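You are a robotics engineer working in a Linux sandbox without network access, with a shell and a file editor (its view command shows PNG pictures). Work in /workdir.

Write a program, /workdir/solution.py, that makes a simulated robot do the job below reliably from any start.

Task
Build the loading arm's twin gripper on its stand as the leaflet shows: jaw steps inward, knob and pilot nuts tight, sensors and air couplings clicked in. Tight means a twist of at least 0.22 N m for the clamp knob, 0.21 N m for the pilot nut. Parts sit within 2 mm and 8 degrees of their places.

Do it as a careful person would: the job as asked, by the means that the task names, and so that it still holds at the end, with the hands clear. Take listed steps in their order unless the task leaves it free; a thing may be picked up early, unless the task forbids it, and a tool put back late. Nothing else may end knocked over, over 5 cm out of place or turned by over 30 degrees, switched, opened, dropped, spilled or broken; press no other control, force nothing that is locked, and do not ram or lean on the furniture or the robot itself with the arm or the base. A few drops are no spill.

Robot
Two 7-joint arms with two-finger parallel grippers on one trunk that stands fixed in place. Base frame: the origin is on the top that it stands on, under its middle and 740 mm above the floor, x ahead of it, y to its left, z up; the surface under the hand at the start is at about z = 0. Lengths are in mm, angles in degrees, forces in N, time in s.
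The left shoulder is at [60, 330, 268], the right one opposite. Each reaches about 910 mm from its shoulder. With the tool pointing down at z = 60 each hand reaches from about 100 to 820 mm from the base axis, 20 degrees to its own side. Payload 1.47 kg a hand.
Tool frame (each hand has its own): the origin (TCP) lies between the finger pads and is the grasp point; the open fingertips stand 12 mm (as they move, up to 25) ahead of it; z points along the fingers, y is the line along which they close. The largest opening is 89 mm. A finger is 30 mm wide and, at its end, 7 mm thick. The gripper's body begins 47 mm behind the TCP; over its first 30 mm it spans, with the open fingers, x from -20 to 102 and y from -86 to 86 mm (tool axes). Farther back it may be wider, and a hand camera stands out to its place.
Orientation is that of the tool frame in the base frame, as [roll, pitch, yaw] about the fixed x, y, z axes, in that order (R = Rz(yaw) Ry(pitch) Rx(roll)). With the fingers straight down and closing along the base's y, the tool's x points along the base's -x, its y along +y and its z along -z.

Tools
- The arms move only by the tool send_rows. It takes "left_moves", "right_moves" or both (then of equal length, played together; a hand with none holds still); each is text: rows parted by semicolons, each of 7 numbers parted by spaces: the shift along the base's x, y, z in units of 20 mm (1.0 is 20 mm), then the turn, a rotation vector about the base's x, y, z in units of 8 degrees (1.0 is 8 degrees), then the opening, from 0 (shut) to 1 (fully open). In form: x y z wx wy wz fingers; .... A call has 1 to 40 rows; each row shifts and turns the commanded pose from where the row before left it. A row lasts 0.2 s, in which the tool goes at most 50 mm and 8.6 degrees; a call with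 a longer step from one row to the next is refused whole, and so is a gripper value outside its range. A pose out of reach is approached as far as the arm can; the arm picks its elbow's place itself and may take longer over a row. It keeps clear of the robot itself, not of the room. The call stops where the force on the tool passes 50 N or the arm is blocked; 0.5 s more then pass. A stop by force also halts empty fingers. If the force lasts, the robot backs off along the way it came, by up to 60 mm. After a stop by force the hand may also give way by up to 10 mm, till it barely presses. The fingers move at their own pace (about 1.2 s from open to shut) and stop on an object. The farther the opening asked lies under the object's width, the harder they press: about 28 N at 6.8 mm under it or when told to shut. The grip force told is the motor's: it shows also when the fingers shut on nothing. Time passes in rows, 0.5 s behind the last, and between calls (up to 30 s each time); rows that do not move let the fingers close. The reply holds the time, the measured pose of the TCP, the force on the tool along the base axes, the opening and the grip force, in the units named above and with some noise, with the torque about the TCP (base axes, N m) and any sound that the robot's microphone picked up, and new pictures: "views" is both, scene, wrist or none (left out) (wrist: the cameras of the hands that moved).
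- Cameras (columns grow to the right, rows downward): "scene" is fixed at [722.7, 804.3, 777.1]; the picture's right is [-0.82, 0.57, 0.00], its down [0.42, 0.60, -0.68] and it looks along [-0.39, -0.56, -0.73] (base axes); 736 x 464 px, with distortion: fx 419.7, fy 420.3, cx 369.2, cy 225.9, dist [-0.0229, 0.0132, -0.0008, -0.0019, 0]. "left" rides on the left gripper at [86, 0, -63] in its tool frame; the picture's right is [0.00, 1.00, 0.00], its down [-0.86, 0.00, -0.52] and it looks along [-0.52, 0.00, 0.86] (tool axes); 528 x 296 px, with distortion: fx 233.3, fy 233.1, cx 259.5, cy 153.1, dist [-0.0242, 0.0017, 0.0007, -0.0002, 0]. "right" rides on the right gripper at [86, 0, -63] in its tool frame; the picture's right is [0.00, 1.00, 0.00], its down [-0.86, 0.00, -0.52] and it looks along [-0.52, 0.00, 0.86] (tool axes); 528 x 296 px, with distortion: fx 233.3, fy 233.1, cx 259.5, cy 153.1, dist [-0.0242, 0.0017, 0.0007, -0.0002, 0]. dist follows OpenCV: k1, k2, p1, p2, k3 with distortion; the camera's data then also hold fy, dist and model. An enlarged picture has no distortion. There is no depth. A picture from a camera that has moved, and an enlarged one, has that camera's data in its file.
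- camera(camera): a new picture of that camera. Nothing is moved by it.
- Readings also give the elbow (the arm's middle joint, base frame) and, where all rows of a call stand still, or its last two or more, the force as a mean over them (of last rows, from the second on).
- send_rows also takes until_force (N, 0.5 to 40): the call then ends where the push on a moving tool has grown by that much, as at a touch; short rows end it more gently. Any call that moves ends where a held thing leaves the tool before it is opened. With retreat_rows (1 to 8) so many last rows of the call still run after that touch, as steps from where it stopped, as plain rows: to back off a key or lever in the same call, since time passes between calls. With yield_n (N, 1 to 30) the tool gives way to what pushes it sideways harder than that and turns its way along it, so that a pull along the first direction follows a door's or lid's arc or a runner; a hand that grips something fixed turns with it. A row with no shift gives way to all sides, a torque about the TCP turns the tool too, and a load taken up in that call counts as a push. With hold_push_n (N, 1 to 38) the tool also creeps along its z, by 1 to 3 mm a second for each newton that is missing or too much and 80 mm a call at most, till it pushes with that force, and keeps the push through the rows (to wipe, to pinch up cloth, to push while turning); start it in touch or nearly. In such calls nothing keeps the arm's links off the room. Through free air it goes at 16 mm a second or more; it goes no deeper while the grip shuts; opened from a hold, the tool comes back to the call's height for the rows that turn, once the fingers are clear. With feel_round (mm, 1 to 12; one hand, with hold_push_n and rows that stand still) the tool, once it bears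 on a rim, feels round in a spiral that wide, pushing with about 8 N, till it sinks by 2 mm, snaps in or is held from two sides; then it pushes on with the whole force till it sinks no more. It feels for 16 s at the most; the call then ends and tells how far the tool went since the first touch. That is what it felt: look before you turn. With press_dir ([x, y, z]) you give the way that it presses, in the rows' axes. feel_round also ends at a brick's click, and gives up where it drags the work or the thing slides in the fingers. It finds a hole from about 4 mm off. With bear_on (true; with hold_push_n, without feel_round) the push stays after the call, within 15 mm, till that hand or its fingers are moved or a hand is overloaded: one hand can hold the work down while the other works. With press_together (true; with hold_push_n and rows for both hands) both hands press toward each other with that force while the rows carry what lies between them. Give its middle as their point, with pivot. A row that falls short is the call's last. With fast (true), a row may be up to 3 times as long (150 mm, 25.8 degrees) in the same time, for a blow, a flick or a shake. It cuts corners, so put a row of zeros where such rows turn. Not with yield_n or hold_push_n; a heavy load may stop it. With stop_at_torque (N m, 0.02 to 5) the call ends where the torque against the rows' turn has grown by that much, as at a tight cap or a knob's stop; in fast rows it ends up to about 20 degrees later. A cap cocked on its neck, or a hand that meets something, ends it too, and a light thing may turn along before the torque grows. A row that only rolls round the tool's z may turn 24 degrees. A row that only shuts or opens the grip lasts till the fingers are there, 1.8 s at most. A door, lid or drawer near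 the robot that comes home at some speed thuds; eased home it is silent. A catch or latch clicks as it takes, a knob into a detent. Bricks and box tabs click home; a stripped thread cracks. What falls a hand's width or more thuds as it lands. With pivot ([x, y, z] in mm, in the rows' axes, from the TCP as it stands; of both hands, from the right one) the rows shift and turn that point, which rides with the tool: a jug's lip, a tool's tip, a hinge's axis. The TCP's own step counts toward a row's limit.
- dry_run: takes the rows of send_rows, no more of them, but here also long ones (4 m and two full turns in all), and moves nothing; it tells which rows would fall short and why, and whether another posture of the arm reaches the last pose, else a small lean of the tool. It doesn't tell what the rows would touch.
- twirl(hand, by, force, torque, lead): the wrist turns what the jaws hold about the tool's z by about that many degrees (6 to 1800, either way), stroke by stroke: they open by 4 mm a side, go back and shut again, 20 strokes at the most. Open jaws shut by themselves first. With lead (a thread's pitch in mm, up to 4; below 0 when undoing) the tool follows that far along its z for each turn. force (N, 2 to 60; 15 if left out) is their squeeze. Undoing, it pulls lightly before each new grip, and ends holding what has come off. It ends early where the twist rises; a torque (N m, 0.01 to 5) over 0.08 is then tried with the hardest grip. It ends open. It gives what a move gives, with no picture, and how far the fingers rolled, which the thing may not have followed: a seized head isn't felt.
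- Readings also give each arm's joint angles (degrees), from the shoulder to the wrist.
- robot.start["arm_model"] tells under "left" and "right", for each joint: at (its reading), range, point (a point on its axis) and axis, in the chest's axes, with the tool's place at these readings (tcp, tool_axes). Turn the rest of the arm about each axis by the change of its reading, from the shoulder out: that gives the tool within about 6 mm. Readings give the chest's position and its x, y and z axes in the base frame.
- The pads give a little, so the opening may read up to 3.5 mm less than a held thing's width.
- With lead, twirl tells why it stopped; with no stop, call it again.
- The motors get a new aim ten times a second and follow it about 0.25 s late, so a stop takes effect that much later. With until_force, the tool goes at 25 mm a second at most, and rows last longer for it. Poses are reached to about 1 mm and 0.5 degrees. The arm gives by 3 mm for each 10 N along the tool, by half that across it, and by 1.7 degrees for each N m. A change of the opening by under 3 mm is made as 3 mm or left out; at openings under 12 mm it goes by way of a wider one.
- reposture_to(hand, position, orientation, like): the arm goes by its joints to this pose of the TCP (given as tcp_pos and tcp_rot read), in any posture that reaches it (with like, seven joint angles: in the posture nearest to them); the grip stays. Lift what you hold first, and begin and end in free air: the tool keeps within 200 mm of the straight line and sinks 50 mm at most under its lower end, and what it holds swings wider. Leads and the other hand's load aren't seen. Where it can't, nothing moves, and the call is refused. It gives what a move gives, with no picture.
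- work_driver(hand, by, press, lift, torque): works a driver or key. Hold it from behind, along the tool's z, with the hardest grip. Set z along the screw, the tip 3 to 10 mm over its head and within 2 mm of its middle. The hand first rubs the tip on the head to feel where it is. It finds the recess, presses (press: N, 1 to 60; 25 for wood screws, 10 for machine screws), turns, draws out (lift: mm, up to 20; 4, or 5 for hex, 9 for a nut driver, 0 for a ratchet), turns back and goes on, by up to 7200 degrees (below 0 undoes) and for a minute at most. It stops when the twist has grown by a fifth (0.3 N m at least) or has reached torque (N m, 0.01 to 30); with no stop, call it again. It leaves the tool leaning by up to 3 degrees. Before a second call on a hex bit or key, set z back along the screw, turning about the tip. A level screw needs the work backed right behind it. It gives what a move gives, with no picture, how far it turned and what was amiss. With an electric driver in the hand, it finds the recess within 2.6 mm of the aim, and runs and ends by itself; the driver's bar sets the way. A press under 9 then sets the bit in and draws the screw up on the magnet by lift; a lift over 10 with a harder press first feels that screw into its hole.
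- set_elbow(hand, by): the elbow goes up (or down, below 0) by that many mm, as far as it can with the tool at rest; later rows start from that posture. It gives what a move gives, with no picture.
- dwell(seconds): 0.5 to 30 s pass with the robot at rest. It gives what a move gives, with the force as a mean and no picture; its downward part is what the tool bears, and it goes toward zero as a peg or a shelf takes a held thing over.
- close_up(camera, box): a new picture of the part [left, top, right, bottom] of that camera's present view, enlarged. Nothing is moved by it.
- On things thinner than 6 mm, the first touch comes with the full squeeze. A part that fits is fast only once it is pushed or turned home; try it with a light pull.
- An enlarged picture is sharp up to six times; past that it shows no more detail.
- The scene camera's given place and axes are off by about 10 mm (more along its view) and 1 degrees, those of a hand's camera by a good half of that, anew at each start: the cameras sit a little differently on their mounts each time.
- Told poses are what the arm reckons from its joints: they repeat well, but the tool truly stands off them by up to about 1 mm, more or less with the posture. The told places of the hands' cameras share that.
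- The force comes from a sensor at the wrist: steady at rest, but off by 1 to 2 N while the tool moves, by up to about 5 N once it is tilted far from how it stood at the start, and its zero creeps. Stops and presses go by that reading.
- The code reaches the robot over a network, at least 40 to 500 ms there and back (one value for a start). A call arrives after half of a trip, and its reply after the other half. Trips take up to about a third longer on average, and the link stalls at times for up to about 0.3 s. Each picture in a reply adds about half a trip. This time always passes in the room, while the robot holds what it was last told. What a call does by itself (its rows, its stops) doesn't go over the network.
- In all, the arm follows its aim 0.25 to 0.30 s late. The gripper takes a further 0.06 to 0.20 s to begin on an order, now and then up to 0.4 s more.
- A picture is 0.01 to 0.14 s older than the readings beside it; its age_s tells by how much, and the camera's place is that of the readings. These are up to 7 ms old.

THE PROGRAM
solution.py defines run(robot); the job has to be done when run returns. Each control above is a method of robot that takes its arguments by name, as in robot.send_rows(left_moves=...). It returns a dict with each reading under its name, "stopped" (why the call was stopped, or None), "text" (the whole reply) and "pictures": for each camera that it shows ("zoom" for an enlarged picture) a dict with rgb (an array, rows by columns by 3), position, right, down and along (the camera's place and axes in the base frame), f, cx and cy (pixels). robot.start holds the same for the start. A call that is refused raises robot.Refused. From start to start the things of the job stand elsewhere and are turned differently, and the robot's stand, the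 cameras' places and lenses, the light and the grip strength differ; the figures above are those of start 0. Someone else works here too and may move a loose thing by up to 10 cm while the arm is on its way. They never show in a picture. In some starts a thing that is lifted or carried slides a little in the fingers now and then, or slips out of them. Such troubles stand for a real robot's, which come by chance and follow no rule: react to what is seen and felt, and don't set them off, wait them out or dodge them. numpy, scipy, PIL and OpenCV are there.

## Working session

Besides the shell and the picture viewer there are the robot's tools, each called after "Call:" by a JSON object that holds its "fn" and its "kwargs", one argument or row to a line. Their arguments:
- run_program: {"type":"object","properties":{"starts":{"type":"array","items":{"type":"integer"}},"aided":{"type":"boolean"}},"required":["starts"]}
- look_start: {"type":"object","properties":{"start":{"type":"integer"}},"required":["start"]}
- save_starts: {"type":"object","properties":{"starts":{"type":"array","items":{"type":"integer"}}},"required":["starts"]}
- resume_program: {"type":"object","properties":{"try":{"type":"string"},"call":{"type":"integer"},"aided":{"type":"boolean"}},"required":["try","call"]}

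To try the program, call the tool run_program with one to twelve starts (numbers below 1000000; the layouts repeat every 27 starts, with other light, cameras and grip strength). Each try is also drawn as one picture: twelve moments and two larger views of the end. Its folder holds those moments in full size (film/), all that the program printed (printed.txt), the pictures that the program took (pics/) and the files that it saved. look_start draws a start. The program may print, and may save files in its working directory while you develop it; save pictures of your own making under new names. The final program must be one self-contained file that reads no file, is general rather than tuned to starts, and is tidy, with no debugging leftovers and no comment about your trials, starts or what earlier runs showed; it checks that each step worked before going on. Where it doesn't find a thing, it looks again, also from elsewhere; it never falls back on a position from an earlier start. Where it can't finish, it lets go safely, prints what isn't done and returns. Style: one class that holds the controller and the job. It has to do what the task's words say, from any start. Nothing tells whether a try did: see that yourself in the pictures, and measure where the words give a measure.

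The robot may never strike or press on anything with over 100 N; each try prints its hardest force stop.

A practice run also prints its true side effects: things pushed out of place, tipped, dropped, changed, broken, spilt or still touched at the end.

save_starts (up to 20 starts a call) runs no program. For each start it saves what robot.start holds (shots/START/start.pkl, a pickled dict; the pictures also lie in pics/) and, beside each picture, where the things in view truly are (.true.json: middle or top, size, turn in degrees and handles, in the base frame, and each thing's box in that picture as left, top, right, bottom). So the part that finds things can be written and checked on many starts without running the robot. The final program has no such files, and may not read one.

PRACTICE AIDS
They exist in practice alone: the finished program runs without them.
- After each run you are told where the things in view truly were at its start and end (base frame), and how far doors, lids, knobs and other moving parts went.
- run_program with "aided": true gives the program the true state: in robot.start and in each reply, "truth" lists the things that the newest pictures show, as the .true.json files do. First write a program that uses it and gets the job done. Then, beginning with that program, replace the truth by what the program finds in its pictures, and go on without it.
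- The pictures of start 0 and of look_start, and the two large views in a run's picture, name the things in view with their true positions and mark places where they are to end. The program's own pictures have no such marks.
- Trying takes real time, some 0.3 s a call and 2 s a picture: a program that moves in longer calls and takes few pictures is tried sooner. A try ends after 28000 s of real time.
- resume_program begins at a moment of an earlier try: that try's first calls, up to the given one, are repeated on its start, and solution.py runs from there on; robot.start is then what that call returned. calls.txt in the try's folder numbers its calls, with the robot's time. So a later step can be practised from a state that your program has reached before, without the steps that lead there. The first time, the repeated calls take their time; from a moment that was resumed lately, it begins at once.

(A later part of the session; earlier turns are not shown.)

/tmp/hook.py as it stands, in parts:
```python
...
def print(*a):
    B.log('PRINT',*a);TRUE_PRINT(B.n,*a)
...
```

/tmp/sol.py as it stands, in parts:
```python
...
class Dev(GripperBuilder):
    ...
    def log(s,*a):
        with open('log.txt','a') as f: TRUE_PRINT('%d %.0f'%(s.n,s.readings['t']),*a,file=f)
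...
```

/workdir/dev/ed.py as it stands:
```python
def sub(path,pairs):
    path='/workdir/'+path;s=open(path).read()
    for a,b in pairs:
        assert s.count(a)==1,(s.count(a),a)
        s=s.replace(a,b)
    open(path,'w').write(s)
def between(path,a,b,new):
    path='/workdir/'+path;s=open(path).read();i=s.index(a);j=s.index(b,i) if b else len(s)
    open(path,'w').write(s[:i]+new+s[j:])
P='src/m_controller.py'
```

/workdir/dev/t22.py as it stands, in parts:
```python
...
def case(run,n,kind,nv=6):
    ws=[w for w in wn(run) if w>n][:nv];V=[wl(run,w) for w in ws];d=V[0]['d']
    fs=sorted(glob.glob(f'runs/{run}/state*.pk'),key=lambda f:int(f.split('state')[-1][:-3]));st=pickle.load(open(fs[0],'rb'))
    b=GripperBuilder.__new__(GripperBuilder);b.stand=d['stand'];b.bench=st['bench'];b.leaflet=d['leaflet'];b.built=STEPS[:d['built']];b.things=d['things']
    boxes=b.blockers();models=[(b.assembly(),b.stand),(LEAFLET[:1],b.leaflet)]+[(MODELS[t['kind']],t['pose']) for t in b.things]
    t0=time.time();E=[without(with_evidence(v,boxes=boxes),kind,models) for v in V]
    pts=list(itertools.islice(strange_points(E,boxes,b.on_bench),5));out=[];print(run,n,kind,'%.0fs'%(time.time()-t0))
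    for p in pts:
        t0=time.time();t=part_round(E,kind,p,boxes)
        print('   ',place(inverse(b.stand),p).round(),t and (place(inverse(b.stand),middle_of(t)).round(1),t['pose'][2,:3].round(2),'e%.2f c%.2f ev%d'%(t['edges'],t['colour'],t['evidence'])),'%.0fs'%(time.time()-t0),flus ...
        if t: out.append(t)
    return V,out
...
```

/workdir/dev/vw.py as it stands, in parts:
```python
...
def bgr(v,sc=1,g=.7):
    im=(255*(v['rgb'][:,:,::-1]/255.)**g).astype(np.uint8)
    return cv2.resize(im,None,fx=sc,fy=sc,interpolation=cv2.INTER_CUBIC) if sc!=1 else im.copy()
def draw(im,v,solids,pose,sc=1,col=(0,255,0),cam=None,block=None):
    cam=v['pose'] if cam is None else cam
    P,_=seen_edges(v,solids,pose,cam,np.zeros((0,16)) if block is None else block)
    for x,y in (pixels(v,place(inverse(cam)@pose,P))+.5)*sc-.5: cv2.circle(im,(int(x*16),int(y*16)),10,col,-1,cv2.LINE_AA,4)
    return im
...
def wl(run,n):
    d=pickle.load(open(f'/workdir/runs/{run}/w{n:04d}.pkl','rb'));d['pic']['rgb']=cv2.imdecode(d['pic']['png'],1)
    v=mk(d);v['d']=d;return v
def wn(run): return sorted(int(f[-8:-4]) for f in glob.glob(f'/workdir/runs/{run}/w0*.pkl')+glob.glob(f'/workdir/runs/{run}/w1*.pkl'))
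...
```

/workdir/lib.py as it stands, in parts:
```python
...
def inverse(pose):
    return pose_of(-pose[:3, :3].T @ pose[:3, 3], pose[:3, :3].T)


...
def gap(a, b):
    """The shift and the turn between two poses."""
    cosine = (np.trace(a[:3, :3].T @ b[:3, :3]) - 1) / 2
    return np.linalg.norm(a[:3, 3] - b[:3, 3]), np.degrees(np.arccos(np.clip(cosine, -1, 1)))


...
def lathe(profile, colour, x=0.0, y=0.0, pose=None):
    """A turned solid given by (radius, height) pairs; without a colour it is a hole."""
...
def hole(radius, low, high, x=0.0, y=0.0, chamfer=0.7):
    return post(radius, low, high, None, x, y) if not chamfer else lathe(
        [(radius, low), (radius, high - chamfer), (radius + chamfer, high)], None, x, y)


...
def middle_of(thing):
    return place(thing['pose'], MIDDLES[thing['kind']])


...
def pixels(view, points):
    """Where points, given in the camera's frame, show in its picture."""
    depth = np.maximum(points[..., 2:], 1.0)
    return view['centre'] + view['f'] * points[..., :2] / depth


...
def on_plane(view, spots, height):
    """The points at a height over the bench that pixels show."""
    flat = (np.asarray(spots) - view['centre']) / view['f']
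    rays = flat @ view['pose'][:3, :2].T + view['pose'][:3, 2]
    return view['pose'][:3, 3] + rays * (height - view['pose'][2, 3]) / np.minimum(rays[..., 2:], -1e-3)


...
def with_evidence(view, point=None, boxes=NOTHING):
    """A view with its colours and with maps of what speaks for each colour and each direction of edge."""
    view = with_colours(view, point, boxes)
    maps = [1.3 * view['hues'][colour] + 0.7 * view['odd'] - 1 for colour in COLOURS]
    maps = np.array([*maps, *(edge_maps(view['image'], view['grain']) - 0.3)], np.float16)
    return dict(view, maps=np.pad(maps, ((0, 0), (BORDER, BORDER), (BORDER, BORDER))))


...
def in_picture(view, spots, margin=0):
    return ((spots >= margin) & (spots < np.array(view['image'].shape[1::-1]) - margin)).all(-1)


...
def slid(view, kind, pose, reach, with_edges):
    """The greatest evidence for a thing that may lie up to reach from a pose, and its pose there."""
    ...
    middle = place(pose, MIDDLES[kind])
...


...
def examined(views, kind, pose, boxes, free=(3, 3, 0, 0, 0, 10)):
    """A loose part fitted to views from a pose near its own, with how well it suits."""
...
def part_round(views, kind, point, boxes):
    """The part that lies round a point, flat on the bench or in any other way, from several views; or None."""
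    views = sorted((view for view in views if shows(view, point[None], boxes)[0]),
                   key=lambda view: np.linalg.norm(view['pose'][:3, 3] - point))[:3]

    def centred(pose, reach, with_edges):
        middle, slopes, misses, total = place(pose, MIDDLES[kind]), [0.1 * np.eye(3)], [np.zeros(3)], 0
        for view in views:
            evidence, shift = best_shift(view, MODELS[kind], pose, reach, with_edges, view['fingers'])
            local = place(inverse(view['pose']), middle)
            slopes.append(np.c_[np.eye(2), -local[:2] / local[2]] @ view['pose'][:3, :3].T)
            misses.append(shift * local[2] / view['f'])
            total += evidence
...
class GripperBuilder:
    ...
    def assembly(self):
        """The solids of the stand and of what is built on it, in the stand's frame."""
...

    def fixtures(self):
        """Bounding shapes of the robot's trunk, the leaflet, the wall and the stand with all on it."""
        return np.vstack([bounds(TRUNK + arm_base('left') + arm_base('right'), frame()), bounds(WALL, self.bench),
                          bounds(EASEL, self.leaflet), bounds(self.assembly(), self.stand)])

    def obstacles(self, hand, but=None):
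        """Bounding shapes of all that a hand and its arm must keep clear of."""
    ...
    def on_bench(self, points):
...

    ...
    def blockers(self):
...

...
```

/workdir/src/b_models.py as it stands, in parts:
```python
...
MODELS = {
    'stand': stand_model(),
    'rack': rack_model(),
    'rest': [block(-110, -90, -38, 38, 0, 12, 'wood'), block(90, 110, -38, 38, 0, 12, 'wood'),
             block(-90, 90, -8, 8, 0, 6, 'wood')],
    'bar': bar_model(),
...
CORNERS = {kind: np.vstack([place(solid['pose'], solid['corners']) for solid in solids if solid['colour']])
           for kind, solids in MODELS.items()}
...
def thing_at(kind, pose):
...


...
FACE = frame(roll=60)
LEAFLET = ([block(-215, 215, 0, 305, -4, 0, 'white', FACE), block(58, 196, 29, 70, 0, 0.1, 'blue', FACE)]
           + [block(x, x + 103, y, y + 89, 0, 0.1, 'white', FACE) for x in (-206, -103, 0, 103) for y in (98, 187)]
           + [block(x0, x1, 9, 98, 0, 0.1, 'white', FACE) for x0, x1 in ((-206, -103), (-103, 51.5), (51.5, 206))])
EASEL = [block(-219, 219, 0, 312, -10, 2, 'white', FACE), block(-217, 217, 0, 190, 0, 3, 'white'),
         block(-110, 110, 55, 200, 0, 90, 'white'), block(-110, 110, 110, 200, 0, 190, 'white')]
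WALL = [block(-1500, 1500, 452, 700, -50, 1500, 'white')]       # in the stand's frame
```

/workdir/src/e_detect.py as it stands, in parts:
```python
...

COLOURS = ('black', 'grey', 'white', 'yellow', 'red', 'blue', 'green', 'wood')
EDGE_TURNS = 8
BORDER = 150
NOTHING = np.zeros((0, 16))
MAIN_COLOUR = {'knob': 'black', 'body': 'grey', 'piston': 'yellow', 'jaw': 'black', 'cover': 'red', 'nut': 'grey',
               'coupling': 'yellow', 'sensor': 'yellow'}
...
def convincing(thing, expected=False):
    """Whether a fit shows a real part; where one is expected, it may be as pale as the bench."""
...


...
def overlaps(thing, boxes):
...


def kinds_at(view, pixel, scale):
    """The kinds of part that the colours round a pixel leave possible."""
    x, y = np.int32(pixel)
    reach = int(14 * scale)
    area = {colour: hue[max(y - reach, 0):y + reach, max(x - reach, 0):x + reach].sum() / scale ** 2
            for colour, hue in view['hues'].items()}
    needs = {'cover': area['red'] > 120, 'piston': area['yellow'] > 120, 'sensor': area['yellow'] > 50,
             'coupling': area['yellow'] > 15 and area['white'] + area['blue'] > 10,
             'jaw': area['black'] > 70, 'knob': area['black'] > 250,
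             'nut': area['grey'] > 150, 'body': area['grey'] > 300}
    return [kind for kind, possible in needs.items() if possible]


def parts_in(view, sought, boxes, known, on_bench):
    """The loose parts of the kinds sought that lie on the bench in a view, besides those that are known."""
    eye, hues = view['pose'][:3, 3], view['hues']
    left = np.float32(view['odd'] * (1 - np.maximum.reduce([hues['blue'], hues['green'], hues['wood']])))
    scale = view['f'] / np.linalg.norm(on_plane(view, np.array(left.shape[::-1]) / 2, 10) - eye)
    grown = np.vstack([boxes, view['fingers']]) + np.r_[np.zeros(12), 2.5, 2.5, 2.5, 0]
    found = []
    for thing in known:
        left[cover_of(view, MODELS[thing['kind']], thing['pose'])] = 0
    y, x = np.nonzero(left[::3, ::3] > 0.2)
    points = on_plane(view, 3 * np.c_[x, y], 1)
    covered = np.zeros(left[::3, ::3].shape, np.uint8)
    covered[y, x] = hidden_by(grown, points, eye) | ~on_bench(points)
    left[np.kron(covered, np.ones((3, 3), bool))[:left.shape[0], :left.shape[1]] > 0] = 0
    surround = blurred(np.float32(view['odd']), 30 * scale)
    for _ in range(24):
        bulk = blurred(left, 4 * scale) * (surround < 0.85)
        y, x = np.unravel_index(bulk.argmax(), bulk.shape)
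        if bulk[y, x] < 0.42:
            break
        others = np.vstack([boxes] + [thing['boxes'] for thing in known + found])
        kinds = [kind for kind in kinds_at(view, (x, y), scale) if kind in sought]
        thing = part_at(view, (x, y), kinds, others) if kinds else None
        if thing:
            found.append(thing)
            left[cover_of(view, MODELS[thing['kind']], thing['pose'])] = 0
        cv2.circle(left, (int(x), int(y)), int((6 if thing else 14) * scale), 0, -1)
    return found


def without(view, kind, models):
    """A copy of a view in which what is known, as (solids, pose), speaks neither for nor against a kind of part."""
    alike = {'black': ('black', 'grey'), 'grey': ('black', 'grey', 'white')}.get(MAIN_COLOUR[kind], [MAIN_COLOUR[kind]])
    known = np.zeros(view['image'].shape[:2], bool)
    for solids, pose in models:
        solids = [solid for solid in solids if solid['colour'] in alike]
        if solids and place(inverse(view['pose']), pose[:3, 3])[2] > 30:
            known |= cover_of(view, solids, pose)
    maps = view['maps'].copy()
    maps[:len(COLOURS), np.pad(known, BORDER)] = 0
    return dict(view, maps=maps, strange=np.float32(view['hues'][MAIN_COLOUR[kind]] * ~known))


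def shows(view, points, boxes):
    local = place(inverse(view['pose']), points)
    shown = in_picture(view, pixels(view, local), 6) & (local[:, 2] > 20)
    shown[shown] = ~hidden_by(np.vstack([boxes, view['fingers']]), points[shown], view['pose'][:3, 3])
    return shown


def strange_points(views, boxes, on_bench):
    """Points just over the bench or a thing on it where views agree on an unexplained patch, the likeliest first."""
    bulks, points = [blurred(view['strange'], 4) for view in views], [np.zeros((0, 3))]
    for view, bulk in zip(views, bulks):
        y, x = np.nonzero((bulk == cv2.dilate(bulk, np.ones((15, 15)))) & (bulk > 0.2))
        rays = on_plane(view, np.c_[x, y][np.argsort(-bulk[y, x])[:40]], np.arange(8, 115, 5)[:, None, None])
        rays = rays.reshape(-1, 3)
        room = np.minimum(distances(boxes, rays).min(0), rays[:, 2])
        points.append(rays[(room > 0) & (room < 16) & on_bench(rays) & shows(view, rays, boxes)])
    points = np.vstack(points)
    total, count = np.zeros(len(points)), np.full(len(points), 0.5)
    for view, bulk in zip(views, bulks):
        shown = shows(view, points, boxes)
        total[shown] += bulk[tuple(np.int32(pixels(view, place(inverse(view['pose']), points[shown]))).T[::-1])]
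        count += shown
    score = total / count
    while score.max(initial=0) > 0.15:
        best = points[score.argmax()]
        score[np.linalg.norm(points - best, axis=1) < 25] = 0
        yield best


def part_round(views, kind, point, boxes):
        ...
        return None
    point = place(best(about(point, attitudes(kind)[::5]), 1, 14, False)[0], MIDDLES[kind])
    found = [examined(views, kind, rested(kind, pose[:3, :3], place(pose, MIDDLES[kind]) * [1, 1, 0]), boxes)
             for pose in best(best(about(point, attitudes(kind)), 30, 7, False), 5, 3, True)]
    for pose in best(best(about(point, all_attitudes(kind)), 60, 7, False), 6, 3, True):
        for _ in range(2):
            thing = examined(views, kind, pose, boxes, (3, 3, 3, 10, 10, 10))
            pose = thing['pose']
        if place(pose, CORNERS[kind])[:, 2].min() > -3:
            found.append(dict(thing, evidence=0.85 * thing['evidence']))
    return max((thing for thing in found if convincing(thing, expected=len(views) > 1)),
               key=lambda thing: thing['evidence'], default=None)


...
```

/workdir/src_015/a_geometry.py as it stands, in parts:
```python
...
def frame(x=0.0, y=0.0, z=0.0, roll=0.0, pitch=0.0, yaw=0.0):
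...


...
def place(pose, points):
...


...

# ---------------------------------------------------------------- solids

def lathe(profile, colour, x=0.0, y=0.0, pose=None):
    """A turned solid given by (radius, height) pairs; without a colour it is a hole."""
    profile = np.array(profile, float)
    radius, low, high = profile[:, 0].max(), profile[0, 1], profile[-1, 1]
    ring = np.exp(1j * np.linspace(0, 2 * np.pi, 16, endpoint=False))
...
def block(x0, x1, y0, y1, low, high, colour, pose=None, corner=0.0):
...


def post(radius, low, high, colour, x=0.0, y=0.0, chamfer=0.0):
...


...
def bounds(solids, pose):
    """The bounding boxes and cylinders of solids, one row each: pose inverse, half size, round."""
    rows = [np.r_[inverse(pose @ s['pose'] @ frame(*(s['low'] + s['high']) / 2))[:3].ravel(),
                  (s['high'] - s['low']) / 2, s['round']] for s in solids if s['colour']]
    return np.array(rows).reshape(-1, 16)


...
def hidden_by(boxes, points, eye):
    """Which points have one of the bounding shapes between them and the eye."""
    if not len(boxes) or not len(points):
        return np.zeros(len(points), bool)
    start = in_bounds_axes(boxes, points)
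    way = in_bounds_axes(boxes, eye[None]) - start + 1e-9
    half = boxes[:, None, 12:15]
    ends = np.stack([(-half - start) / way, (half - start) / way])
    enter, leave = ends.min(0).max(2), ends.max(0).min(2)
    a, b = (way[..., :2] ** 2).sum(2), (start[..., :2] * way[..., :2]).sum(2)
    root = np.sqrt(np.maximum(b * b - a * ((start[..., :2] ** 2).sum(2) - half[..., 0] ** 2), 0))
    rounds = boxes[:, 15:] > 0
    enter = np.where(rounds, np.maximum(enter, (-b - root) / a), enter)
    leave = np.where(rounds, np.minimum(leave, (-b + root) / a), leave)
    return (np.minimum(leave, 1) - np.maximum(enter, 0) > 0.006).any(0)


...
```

```bash
cd /workdir; cat > /tmp/e.py <<'E'
from ed import *
sub('src/a_geometry.py',[
("""# ---------------------------------------------------------------- solids
""","""# ---------------------------------------------------------------- solids

COLOURS = ('black', 'grey', 'white', 'yellow', 'red', 'blue', 'green', 'wood')
NOTHING = np.zeros((0, 17))

"""),
("one row each: pose inverse, half size, round.","one row each: pose inverse, half size, round, colour."),
("""(s['high'] - s['low']) / 2, s['round']] for s in solids if s['colour']]
    return np.array(rows).reshape(-1, 16)
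""","""(s['high'] - s['low']) / 2, s['round'], COLOURS.index(s['colour'])] for s in solids if s['colour']]
    return np.vstack([NOTHING, *rows])


def grown(boxes, margin):
    return boxes + np.r_[np.zeros(12), margin, margin, margin, 0, 0]
"""),
("rounds = boxes[:, 15:] > 0","rounds = boxes[:, 15:16] > 0"),
])
sub('src/b_models.py',[
("EASEL = [block(-219, 219, 0, 312, -10, 2, 'white', FACE)","EASEL = [block(-219, 219, 0, 312, -10, 2, 'black', FACE)"),
("WALL = [block(-1500, 1500, 452, 700, -50, 1500, 'white')]       # in the stand's frame",
"""
# In the stand's frame.
WALL = [block(-1500, 1500, 452, 700, -50, 1500, 'white')]
BOLTS = [post(7, 10, 16, 'black', x, y) for x in (-140, 140) for y in (-36, 36)]"""),
])
sub('src/e_detect.py',[
("COLOURS = ('black', 'grey', 'white', 'yellow', 'red', 'blue', 'green', 'wood')\n",""),
("NOTHING = np.zeros((0, 16))\n",""),
("""    grown = np.vstack([boxes, view['fingers']]) + np.r_[np.zeros(12), 2.5, 2.5, 2.5, 0]
""",""),
("""    y, x = np.nonzero(left[::3, ::3] > 0.2)
    points = on_plane(view, 3 * np.c_[x, y], 1)
    covered = np.zeros(left[::3, ::3].shape, np.uint8)
    covered[y, x] = hidden_by(grown, points, eye) | ~on_bench(points)
    left[np.kron(covered, np.ones((3, 3), bool))[:left.shape[0], :left.shape[1]] > 0] = 0
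""","""    left[accounted_for(view, left, boxes, on_bench)] = 0
"""),
("""def kinds_at(view""","""def accounted_for(view, marks, boxes, on_bench):
    \"\"\"Which of the marked pixels show the fingers, bounding shapes or something off the bench.\"\"\"
    y, x = np.nonzero(marks[::3, ::3] > 0.2)
    points = on_plane(view, 3 * np.c_[x, y], 1)
    covered = np.zeros(marks[::3, ::3].shape, bool)
    covered[y, x] = hidden_by(grown(np.vstack([boxes, view['fingers']]), 2.5), points, view['pose'][:3, 3])
    covered[y, x] |= ~on_bench(points)
    return np.kron(covered, np.ones((3, 3), bool))[:marks.shape[0], :marks.shape[1]]


def kinds_at(view"""),
("""        if place(pose, CORNERS[kind])[:, 2].min() > -3:
            found.append(dict(thing, evidence=0.85 * thing['evidence']))
    return max((thing for thing in found if convincing(thing, expected=len(views) > 1)),
""","""        if place(pose, CORNERS[kind])[:, 2].min() > -3:
            found.append(dict(thing, evidence=0.85 * thing['evidence']))
    return max((thing for thing in found if convincing(thing) and not overlaps(thing, boxes)),
"""),
("def strange_points(views, boxes, on_bench):","def strange_points(views, boxes):"),
("(room > 0) & (room < 16) & on_bench(rays) & shows","(room > 0) & (room < 16) & shows"),
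])
between('src/e_detect.py','def without(','def shows(','''def without(view, kind, boxes, on_bench):
    """A copy of a view in which known shapes of a like colour speak neither for nor against a kind of part."""
    colour = MAIN_COLOUR[kind]
    alike = [colour, 'black', {'black': 'grey', 'grey': 'white'}.get(colour, colour)]
    known = accounted_for(view, view['hues'][colour], boxes[np.isin(boxes[:, 16], list(map(COLOURS.index, alike)))],
                          on_bench)
    maps = view['maps'].copy()
    maps[COLOURS.index(colour), np.pad(known, BORDER)] = 0
    return dict(view, maps=maps, strange=np.float32(view['hues'][colour] * ~known))


''')
sub(P,[("""                          bounds(EASEL, self.leaflet), bounds(self.assembly(), self.stand)])

    def obstacles""","""                          bounds(EASEL, self.leaflet), bounds(self.assembly() + BOLTS, self.stand)])

    def obstacles""")])
sub('dev/t22.py',[("""    boxes=b.blockers();models=[(b.assembly(),b.stand),(LEAFLET[:1],b.leaflet)]+[(MODELS[t['kind']],t['pose']) for t in b.things]
""","""    for t in b.things: t.update(thing_at(t['kind'],t['pose']))
    boxes=np.vstack([b.fixtures()]+[t['boxes'] for t in b.things])
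"""),("kind,models)","kind,boxes,b.on_bench)"),("strange_points(E,boxes,b.on_bench)","strange_points(E,boxes)")])
E
./py /tmp/e.py; ./py build.py; ./py dev/t22.py 27,447,nut 2,206,jaw 2,360,jaw 31,285,jaw 31,359,jaw 36,217,jaw 37,705,jaw 46,295,jaw 46,328,jaw 2,879,jaw 31,720,sensor 31,512,cover 36,471,coupling
```

```text
015_start27 447 nut 1s
    [378. -55.   8.] None 1s
    [161.  31.  38.] None 1s
    [161.  29.  13.] None 1s
    [166.  -2.  38.] None 1s
    [-30. 226.  13.] (array([-32.2, 228.7,  17. ]), array([-0.01,  0.01,  1.  ]), 'e0.48 c0.48 ev404') 0s
015_start2 206 jaw 1s
    [ -44. -140.    8.] (array([ -43.8, -140.4,    5.7]), array([ 0.69,  0.  , -0.73]), 'e0.69 c0.89 ev664') 4s
    [153. -24.   8.] None 2s
    [151. -32.  33.] None 3s
    [ 263. -221.    8.] None 1s
    [ 193. -200.   73.] None 1s
015_start2 360 jaw 1s
    [-163. -148.   13.] (array([-150.2, -151.8,    6.1]), array([ 0., -1.,  0.]), 'e0.57 c0.88 ev502') 3s
    [-160.   -4.    8.] None 3s
    [-175.  -12.   28.] None 2s
    [-148.   14.   43.] None 1s
015_start31 285 jaw 1s
    [ 104. -210.    8.] (array([ 103. , -215.6,   14.8]), array([0., 0., 1.]), 'e0.61 c0.92 ev606') 4s
    [372. -59.   8.] None 3s
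    [238.  95.  18.] None 1s
    [277.  95.  18.] None 1s
    [143. -16.  53.] None 3s
015_start31 359 jaw 1s
    [ 102. -213.   13.] (array([ 100.6, -217.6,    5.8]), array([ 0.69,  0.  , -0.73]), 'e0.45 c0.89 ev618') 3s
    [-237. -145.    8.] (array([-239.2, -142.6,   14.8]), array([0., 0., 1.]), 'e0.70 c0.79 ev661') 3s
    [-90.  70.   8.] None 1s
    [-155.  -23.    8.] None 1s
    [-103.   41.   53.] None 2s
015_start36 217 jaw 1s
    [130.  76.   8.] (array([131.2,  78.1,  14.3]), array([0., 0., 1.]), 'e0.64 c0.84 ev520') 3s
    [280.  94.  18.] None 3s
    [258. 118.  13.] None 4s
    [154.  28.   8.] None 4s
    [240.  94.  18.] None 3s
015_start37 705 jaw 1s
    [-370.    2.   18.] (array([-370.6,    2.6,    7.1]), array([ 0.68,  0.  , -0.73]), 'e0.61 c0.80 ev419') 4s
    [-160.   -1.    8.] None 3s
    [-173.  -12.   28.] None 3s
    [-375.  -88.   28.] None 4s
    [-156.   26.    8.] None 3s
015_start46 295 jaw 1s
    [72. 88.  8.] (array([68.4, 75.3,  5.4]), array([ 0.69,  0.  , -0.73]), 'e0.64 c0.54 ev430') 3s
    [-162.  -40.   18.] (array([-164. ,  -47.4,   14.4]), array([0., 0., 1.]), 'e0.49 c0.71 ev367') 1s
    [-144.  -31.   48.] (array([-150. ,  -38.4,   53.7]), array([-1.  , -0.04, -0.  ]), 'e0.58 c0.82 ev375') 2s
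    [152.  33.  23.] None 1s
    [62. 65. 13.] (array([68.3, 74.9,  5.4]), array([ 0.69,  0.  , -0.73]), 'e0.66 c0.55 ev460') 4s
015_start46 328 jaw 1s
    [-22. -72.  13.] None 4s
    [ 144. -273.    8.] None 1s
    [ 134. -256.   28.] None 1s
    [ 125. -238.   48.] None 1s
    [ 115. -221.   68.] None 1sTraceback (most recent call last):
  File "/workdir/dev/t22.py", line 19, in <module>
    r,n,k=a.split(',');case('015_start'+r,int(n),k)
                       ~~~~^^^^^^^^^^^^^^^^^^^^^^^^
  File "/workdir/dev/t22.py", line 5, in case
    ws=[w for w in wn(run) if w>n][:nv];V=[wl(run,w) for w in ws];d=V[0]['d']
                                                                    ~^^^
IndexError: list index out of range
```

```bash
cd /workdir; cat > /tmp/a.py <<'E'
from vw import *
def crops(run,n,uv,nv=6,size=70):
    out=[]
    for w in [w for w in wn(run) if w>n][:nv]:
        v=wl(run,w);p=place(v['d']['stand'],uv);l=place(inverse(v['pose']),p);s=pixels(v,l);r=size/2*v['f']/l[2]
        if l[2]>30 and in_picture(v,s):
            k=200/(2*r);out.append(cv2.warpAffine(bgr(v),np.array([[k,0,100-k*s[0]],[0,k,100-k*s[1]]]),(200,200),flags=cv2.INTER_CUBIC))
    out+= [np.zeros((200,200,3),np.uint8)]*6
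    return np.hstack(out[:6])
if __name__=='__main__':
  cv2.imwrite('v/a.png',np.vstack([crops('015_start27',447,[-35,230,12],14),crops('015_start46',295,[-155,-42,20]),crops('015_start46',328,[-22,-72,10]),crops('015_start31',285,[103,-215,10]),crops('015_start46',295,[68,76,10])]))
E
cp /tmp/a.py dev/crops.py; ./py /tmp/a.py
```

```text
(no output)
```

View /workdir/v/a.png

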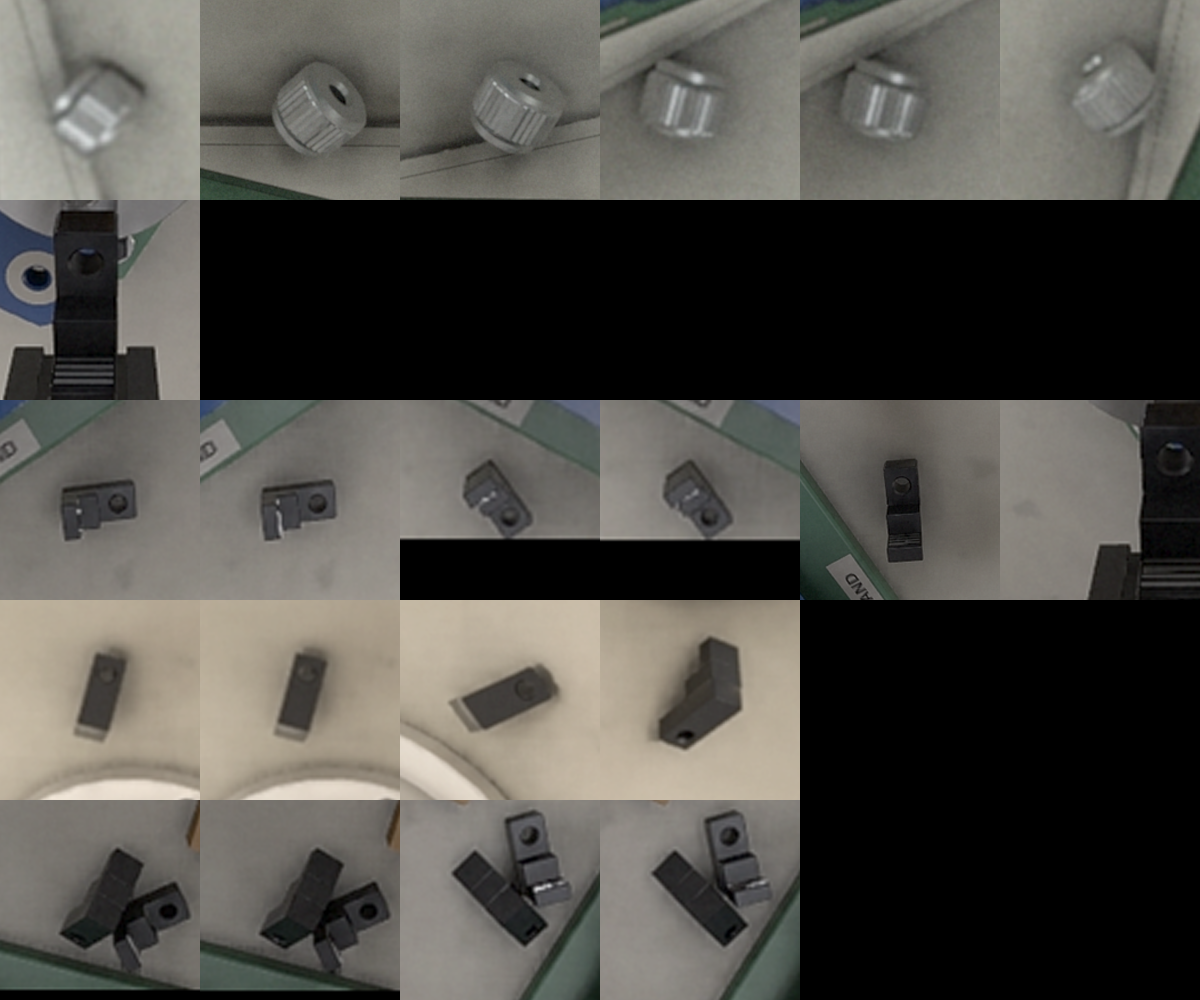

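```bash
cd /workdir; cat > /tmp/e.py <<'E'
from ed import *
sub('src/e_detect.py',[("""    views = sorted((view for view in views if shows(view, point[None], boxes)[0]),
                   key=lambda view: np.linalg.norm(view['pose'][:3, 3] - point))[:3]
""","""    by_eye = {view['pose'].tobytes(): view for view in views if shows(view, point[None], boxes)[0]}
    views = sorted(by_eye.values(), key=lambda view: np.linalg.norm(view['pose'][:3, 3] - point))[:3]
""")])
sub('src/e_detect.py',[("{view['pose'].tobytes(): view for","{tuple(view['pose'][:3, 3] // 20): view for")])
E
./py /tmp/e.py; ./py build.py; cat > /tmp/a.py <<'E'
from vw import *
import lib
run='015_start27';W=[w for w in wn(run) if w>447][:16];V=[wl(run,w) for w in W];d=V[0]['d'];p=place(d['stand'],[-35,230,13])
V=[v for v in V if shows(v,p[None],NOTHING)[0]];print([(w,round(np.linalg.norm(v['pose'][:3,3]-p))) for v in V for w in [v['f']]])
prof={'now':MODELS['nut'],
 'exact':[lathe([(11.3,0),(12.5,1.2),(12.5,3)],'grey'),post(13.9,3,19,'grey'),lathe([(12.5,19),(12.5,20.6),(11.3,21.8)],'grey'),hole(4.3,0,21.8,chamfer=1.5)],
 'mid':[lathe([(11.5,0),(13.9,3),(13.9,19),(11.5,21.8)],'grey'),hole(4.3,0,21.8,chamfer=1.5)]}
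E=[with_evidence(v,p) for v in V[1:3]]+[with_evidence(V[0],p)]
import re
ups=[]
for r in sorted(glob.glob('runs/015*')):
    for l in open(r+'/log.txt'):
        m=re.match(r'(\d+) \d+ INSPECT nut.*-> nut',l)
        if m and not '27' in r:
            v=wl(r[5:],int(m[1]));t=min([t for t in v['d']['things'] if t['kind']=='nut'],key=lambda t:gap(t['pose'],v['tool'])[0]);ups.append((with_evidence(v,t['pose'][:3,3]),t))
rows_=[]
for k,m in prof.items():
    MODELS['nut']=m
    t=part_round(E,'nut',p,NOTHING);print(k,t and (place(inverse(d['stand']),middle_of(t)),t['pose'][2,:3],t['edges'],t['colour'],t['evidence']))
    print('   upright',np.array([examined([v],'nut',slid(v,'nut',t['pose'],5,True)[1],NOTHING)['edges'] for v,t in ups]))
    row=[]
    for v in V[:4]:
        l=place(inverse(v['pose']),p);s=pixels(v,l);r=25*v['f']/l[2];k=300/(2*r);im=draw(bgr(v,3),v,m,t['pose'],3)
        row.append(cv2.warpAffine(im,np.array([[k/3,0,150-k*s[0]],[0,k/3,150-k*s[1]]]),(300,300)))
    rows_.append(np.hstack(row))
cv2.imwrite('v/a.png',np.vstack(rows_))
print(inverse(d['stand'])@d['leaflet'])
E
./py /tmp/a.py
```

```text
[(337.0, 470), (438.0, 170), (437.9, 181), (337.0, 289), (336.0, 289), (337.0, 325), (336.0, 325), (438.0, 173), (337.0, 241), (336.0, 241)]
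now None
   upright [0.5  0.57 0.61 0.58 0.64 0.57 0.5  0.6  0.52 0.42 0.58 0.53]Traceback (most recent call last):
  File "/tmp/a.py", line 23, in <module>
    l=place(inverse(v['pose']),p);s=pixels(v,l);r=25*v['f']/l[2];k=300/(2*r);im=draw(bgr(v,3),v,m,t['pose'],3)
                                                                                                  ~^^^^^^^^
TypeError: 'NoneType' object is not subscriptable
```

View /workdir/v/a.png

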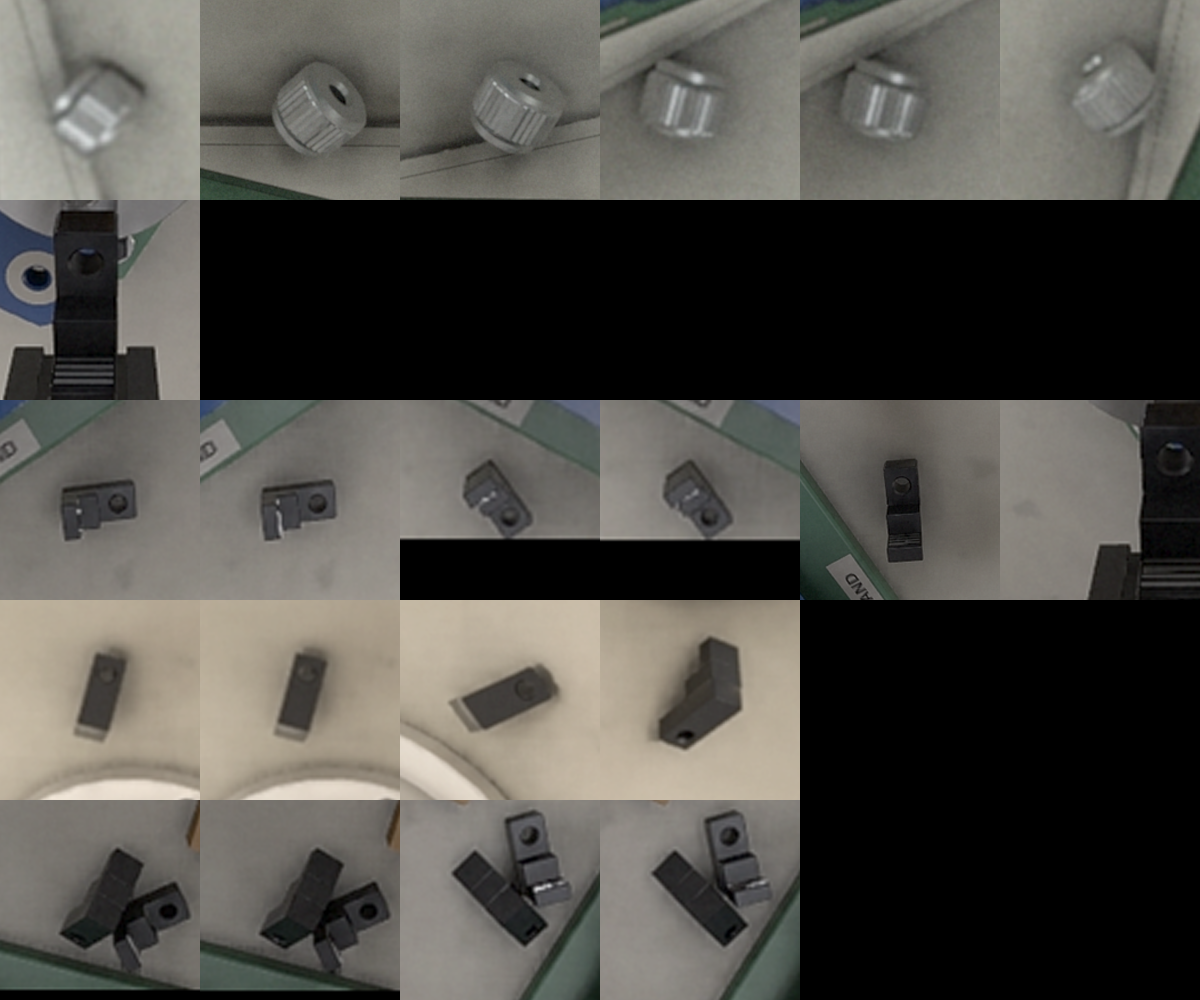

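```bash
cd /workdir; sed -i 's/^E=\[with_evidence.*/V=[V[i] for i in (2,3,5,8)];E=[with_evidence(v,p) for v in V[:3]];lib.convincing=lambda t:True/' /tmp/a.py; sed -i "s/^    MODELS\['nut'\]=m/    MODELS['nut']=m;print('   fit',[(round(x['edges'],2),round(x['colour'],2),round(x['evidence']),y) for y in range(0,180,15) for x in [examined(E,'nut',rested('nut',(d['stand']@frame(0,0,0,0,90,y))[:3,:3],place(d['stand'],[-33,229,0])),NOTHING)] if x['edges']>.3])/" /tmp/a.py; ./py /tmp/a.py
```

```text
[(337.0, 470), (438.0, 170), (437.9, 181), (337.0, 289), (336.0, 289), (337.0, 325), (336.0, 325), (438.0, 173), (337.0, 241), (336.0, 241)]
   fit []
now (array([-37.2 , 236.08,  15.06]), array([-0.77, -0.03,  0.63]), np.float64(0.3520663258390993), np.float64(0.48941610185013334), np.float64(177.70885389451485))
   upright [0.5  0.57 0.61 0.58 0.64 0.57 0.5  0.6  0.52 0.42 0.58 0.53]
   fit []
exact (array([-38.63, 236.82,  15.24]), array([-0.66,  0.  ,  0.75]), np.float64(0.3469192385732107), np.float64(0.5402479520863213), np.float64(200.56396328369982))
   upright [0.35 0.44 0.48 0.31 0.46 0.49 0.39 0.34 0.41 0.34 0.42 0.42]
   fit []
mid (array([-38.27, 237.55,  11.33]), array([0., 0., 1.]), np.float64(0.279258001667453), np.float64(0.547898605706024), np.float64(168.21818888249308))
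   upright [0.41 0.45 0.48 0.31 0.42 0.44 0.34 0.43 0.41 0.38 0.41 0.45]
[[  1.     0.01   0.     2.07]
 [ -0.01   1.     0.   249.31]
 [  0.     0.     1.     0.  ]
 [  0.     0.     0.     1.  ]]
```

View /workdir/v/a.png

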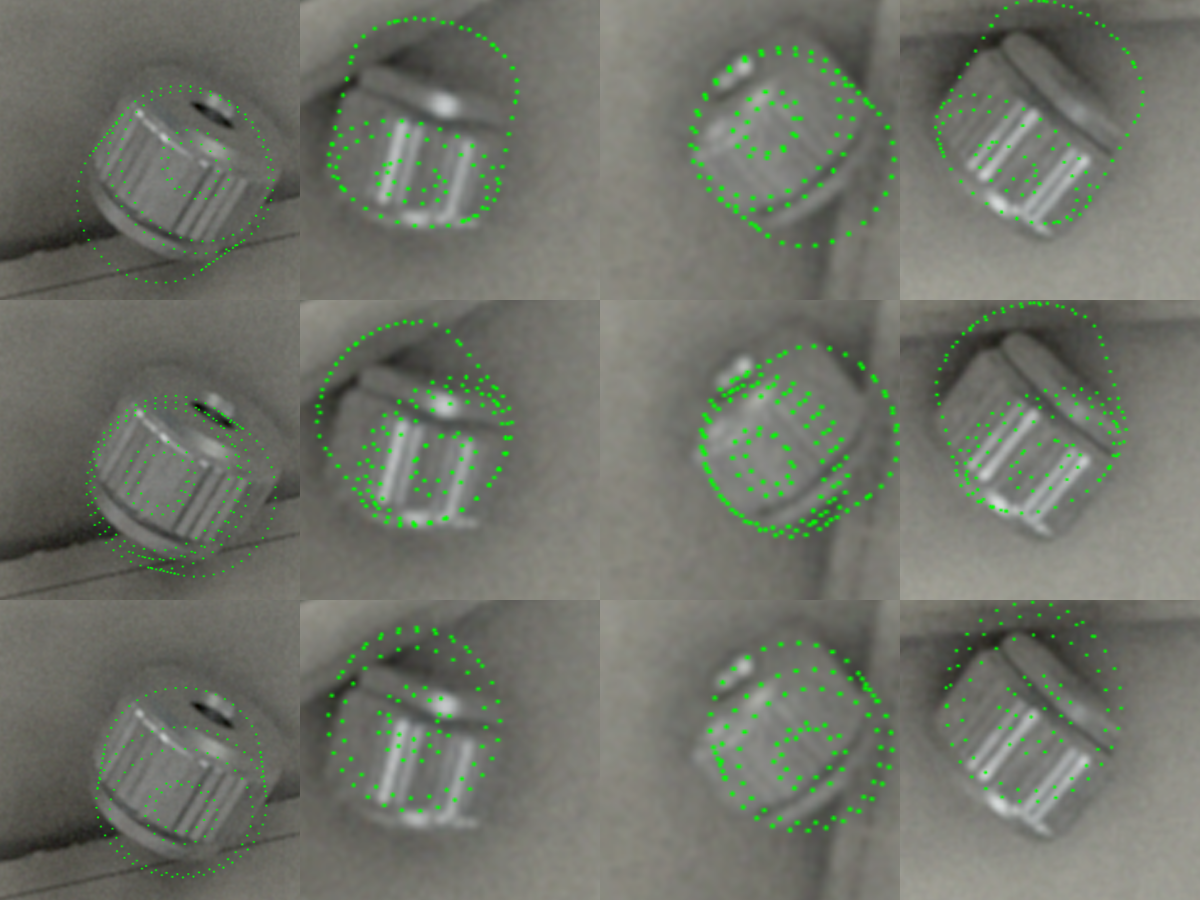

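```bash
cd /workdir && ls src dev && wc -l src/*
```

```text
dev:
crop.py
crops.py
det.py
ed.py
eng.py
fake.py
h_plug.py
h_self.py
h_survey.py
h_thread.py
hook.py
lg.sh
plan_sim.py
ps2.py
rs.py
t1.py
t10.py
t11.py
t12.py
t13.py
t14.py
t15.py
t16.py
t17.py
t18.py
t19.py
t2.py
t20.py
t21.py
t22.py
t3.py
t4.py
t5.py
t6.py
t7.py
t8.py
t9.py
vw.py
x0.py

src:
a_geometry.py
b_models.py
c_arm.py
d_vision.py
e_detect.py
f_plan.py
m_controller.py
   233 src/a_geometry.py
   156 src/b_models.py
   202 src/c_arm.py
   120 src/d_vision.py
   418 src/e_detect.py
   160 src/f_plan.py
   783 src/m_controller.py
  2072 total
```

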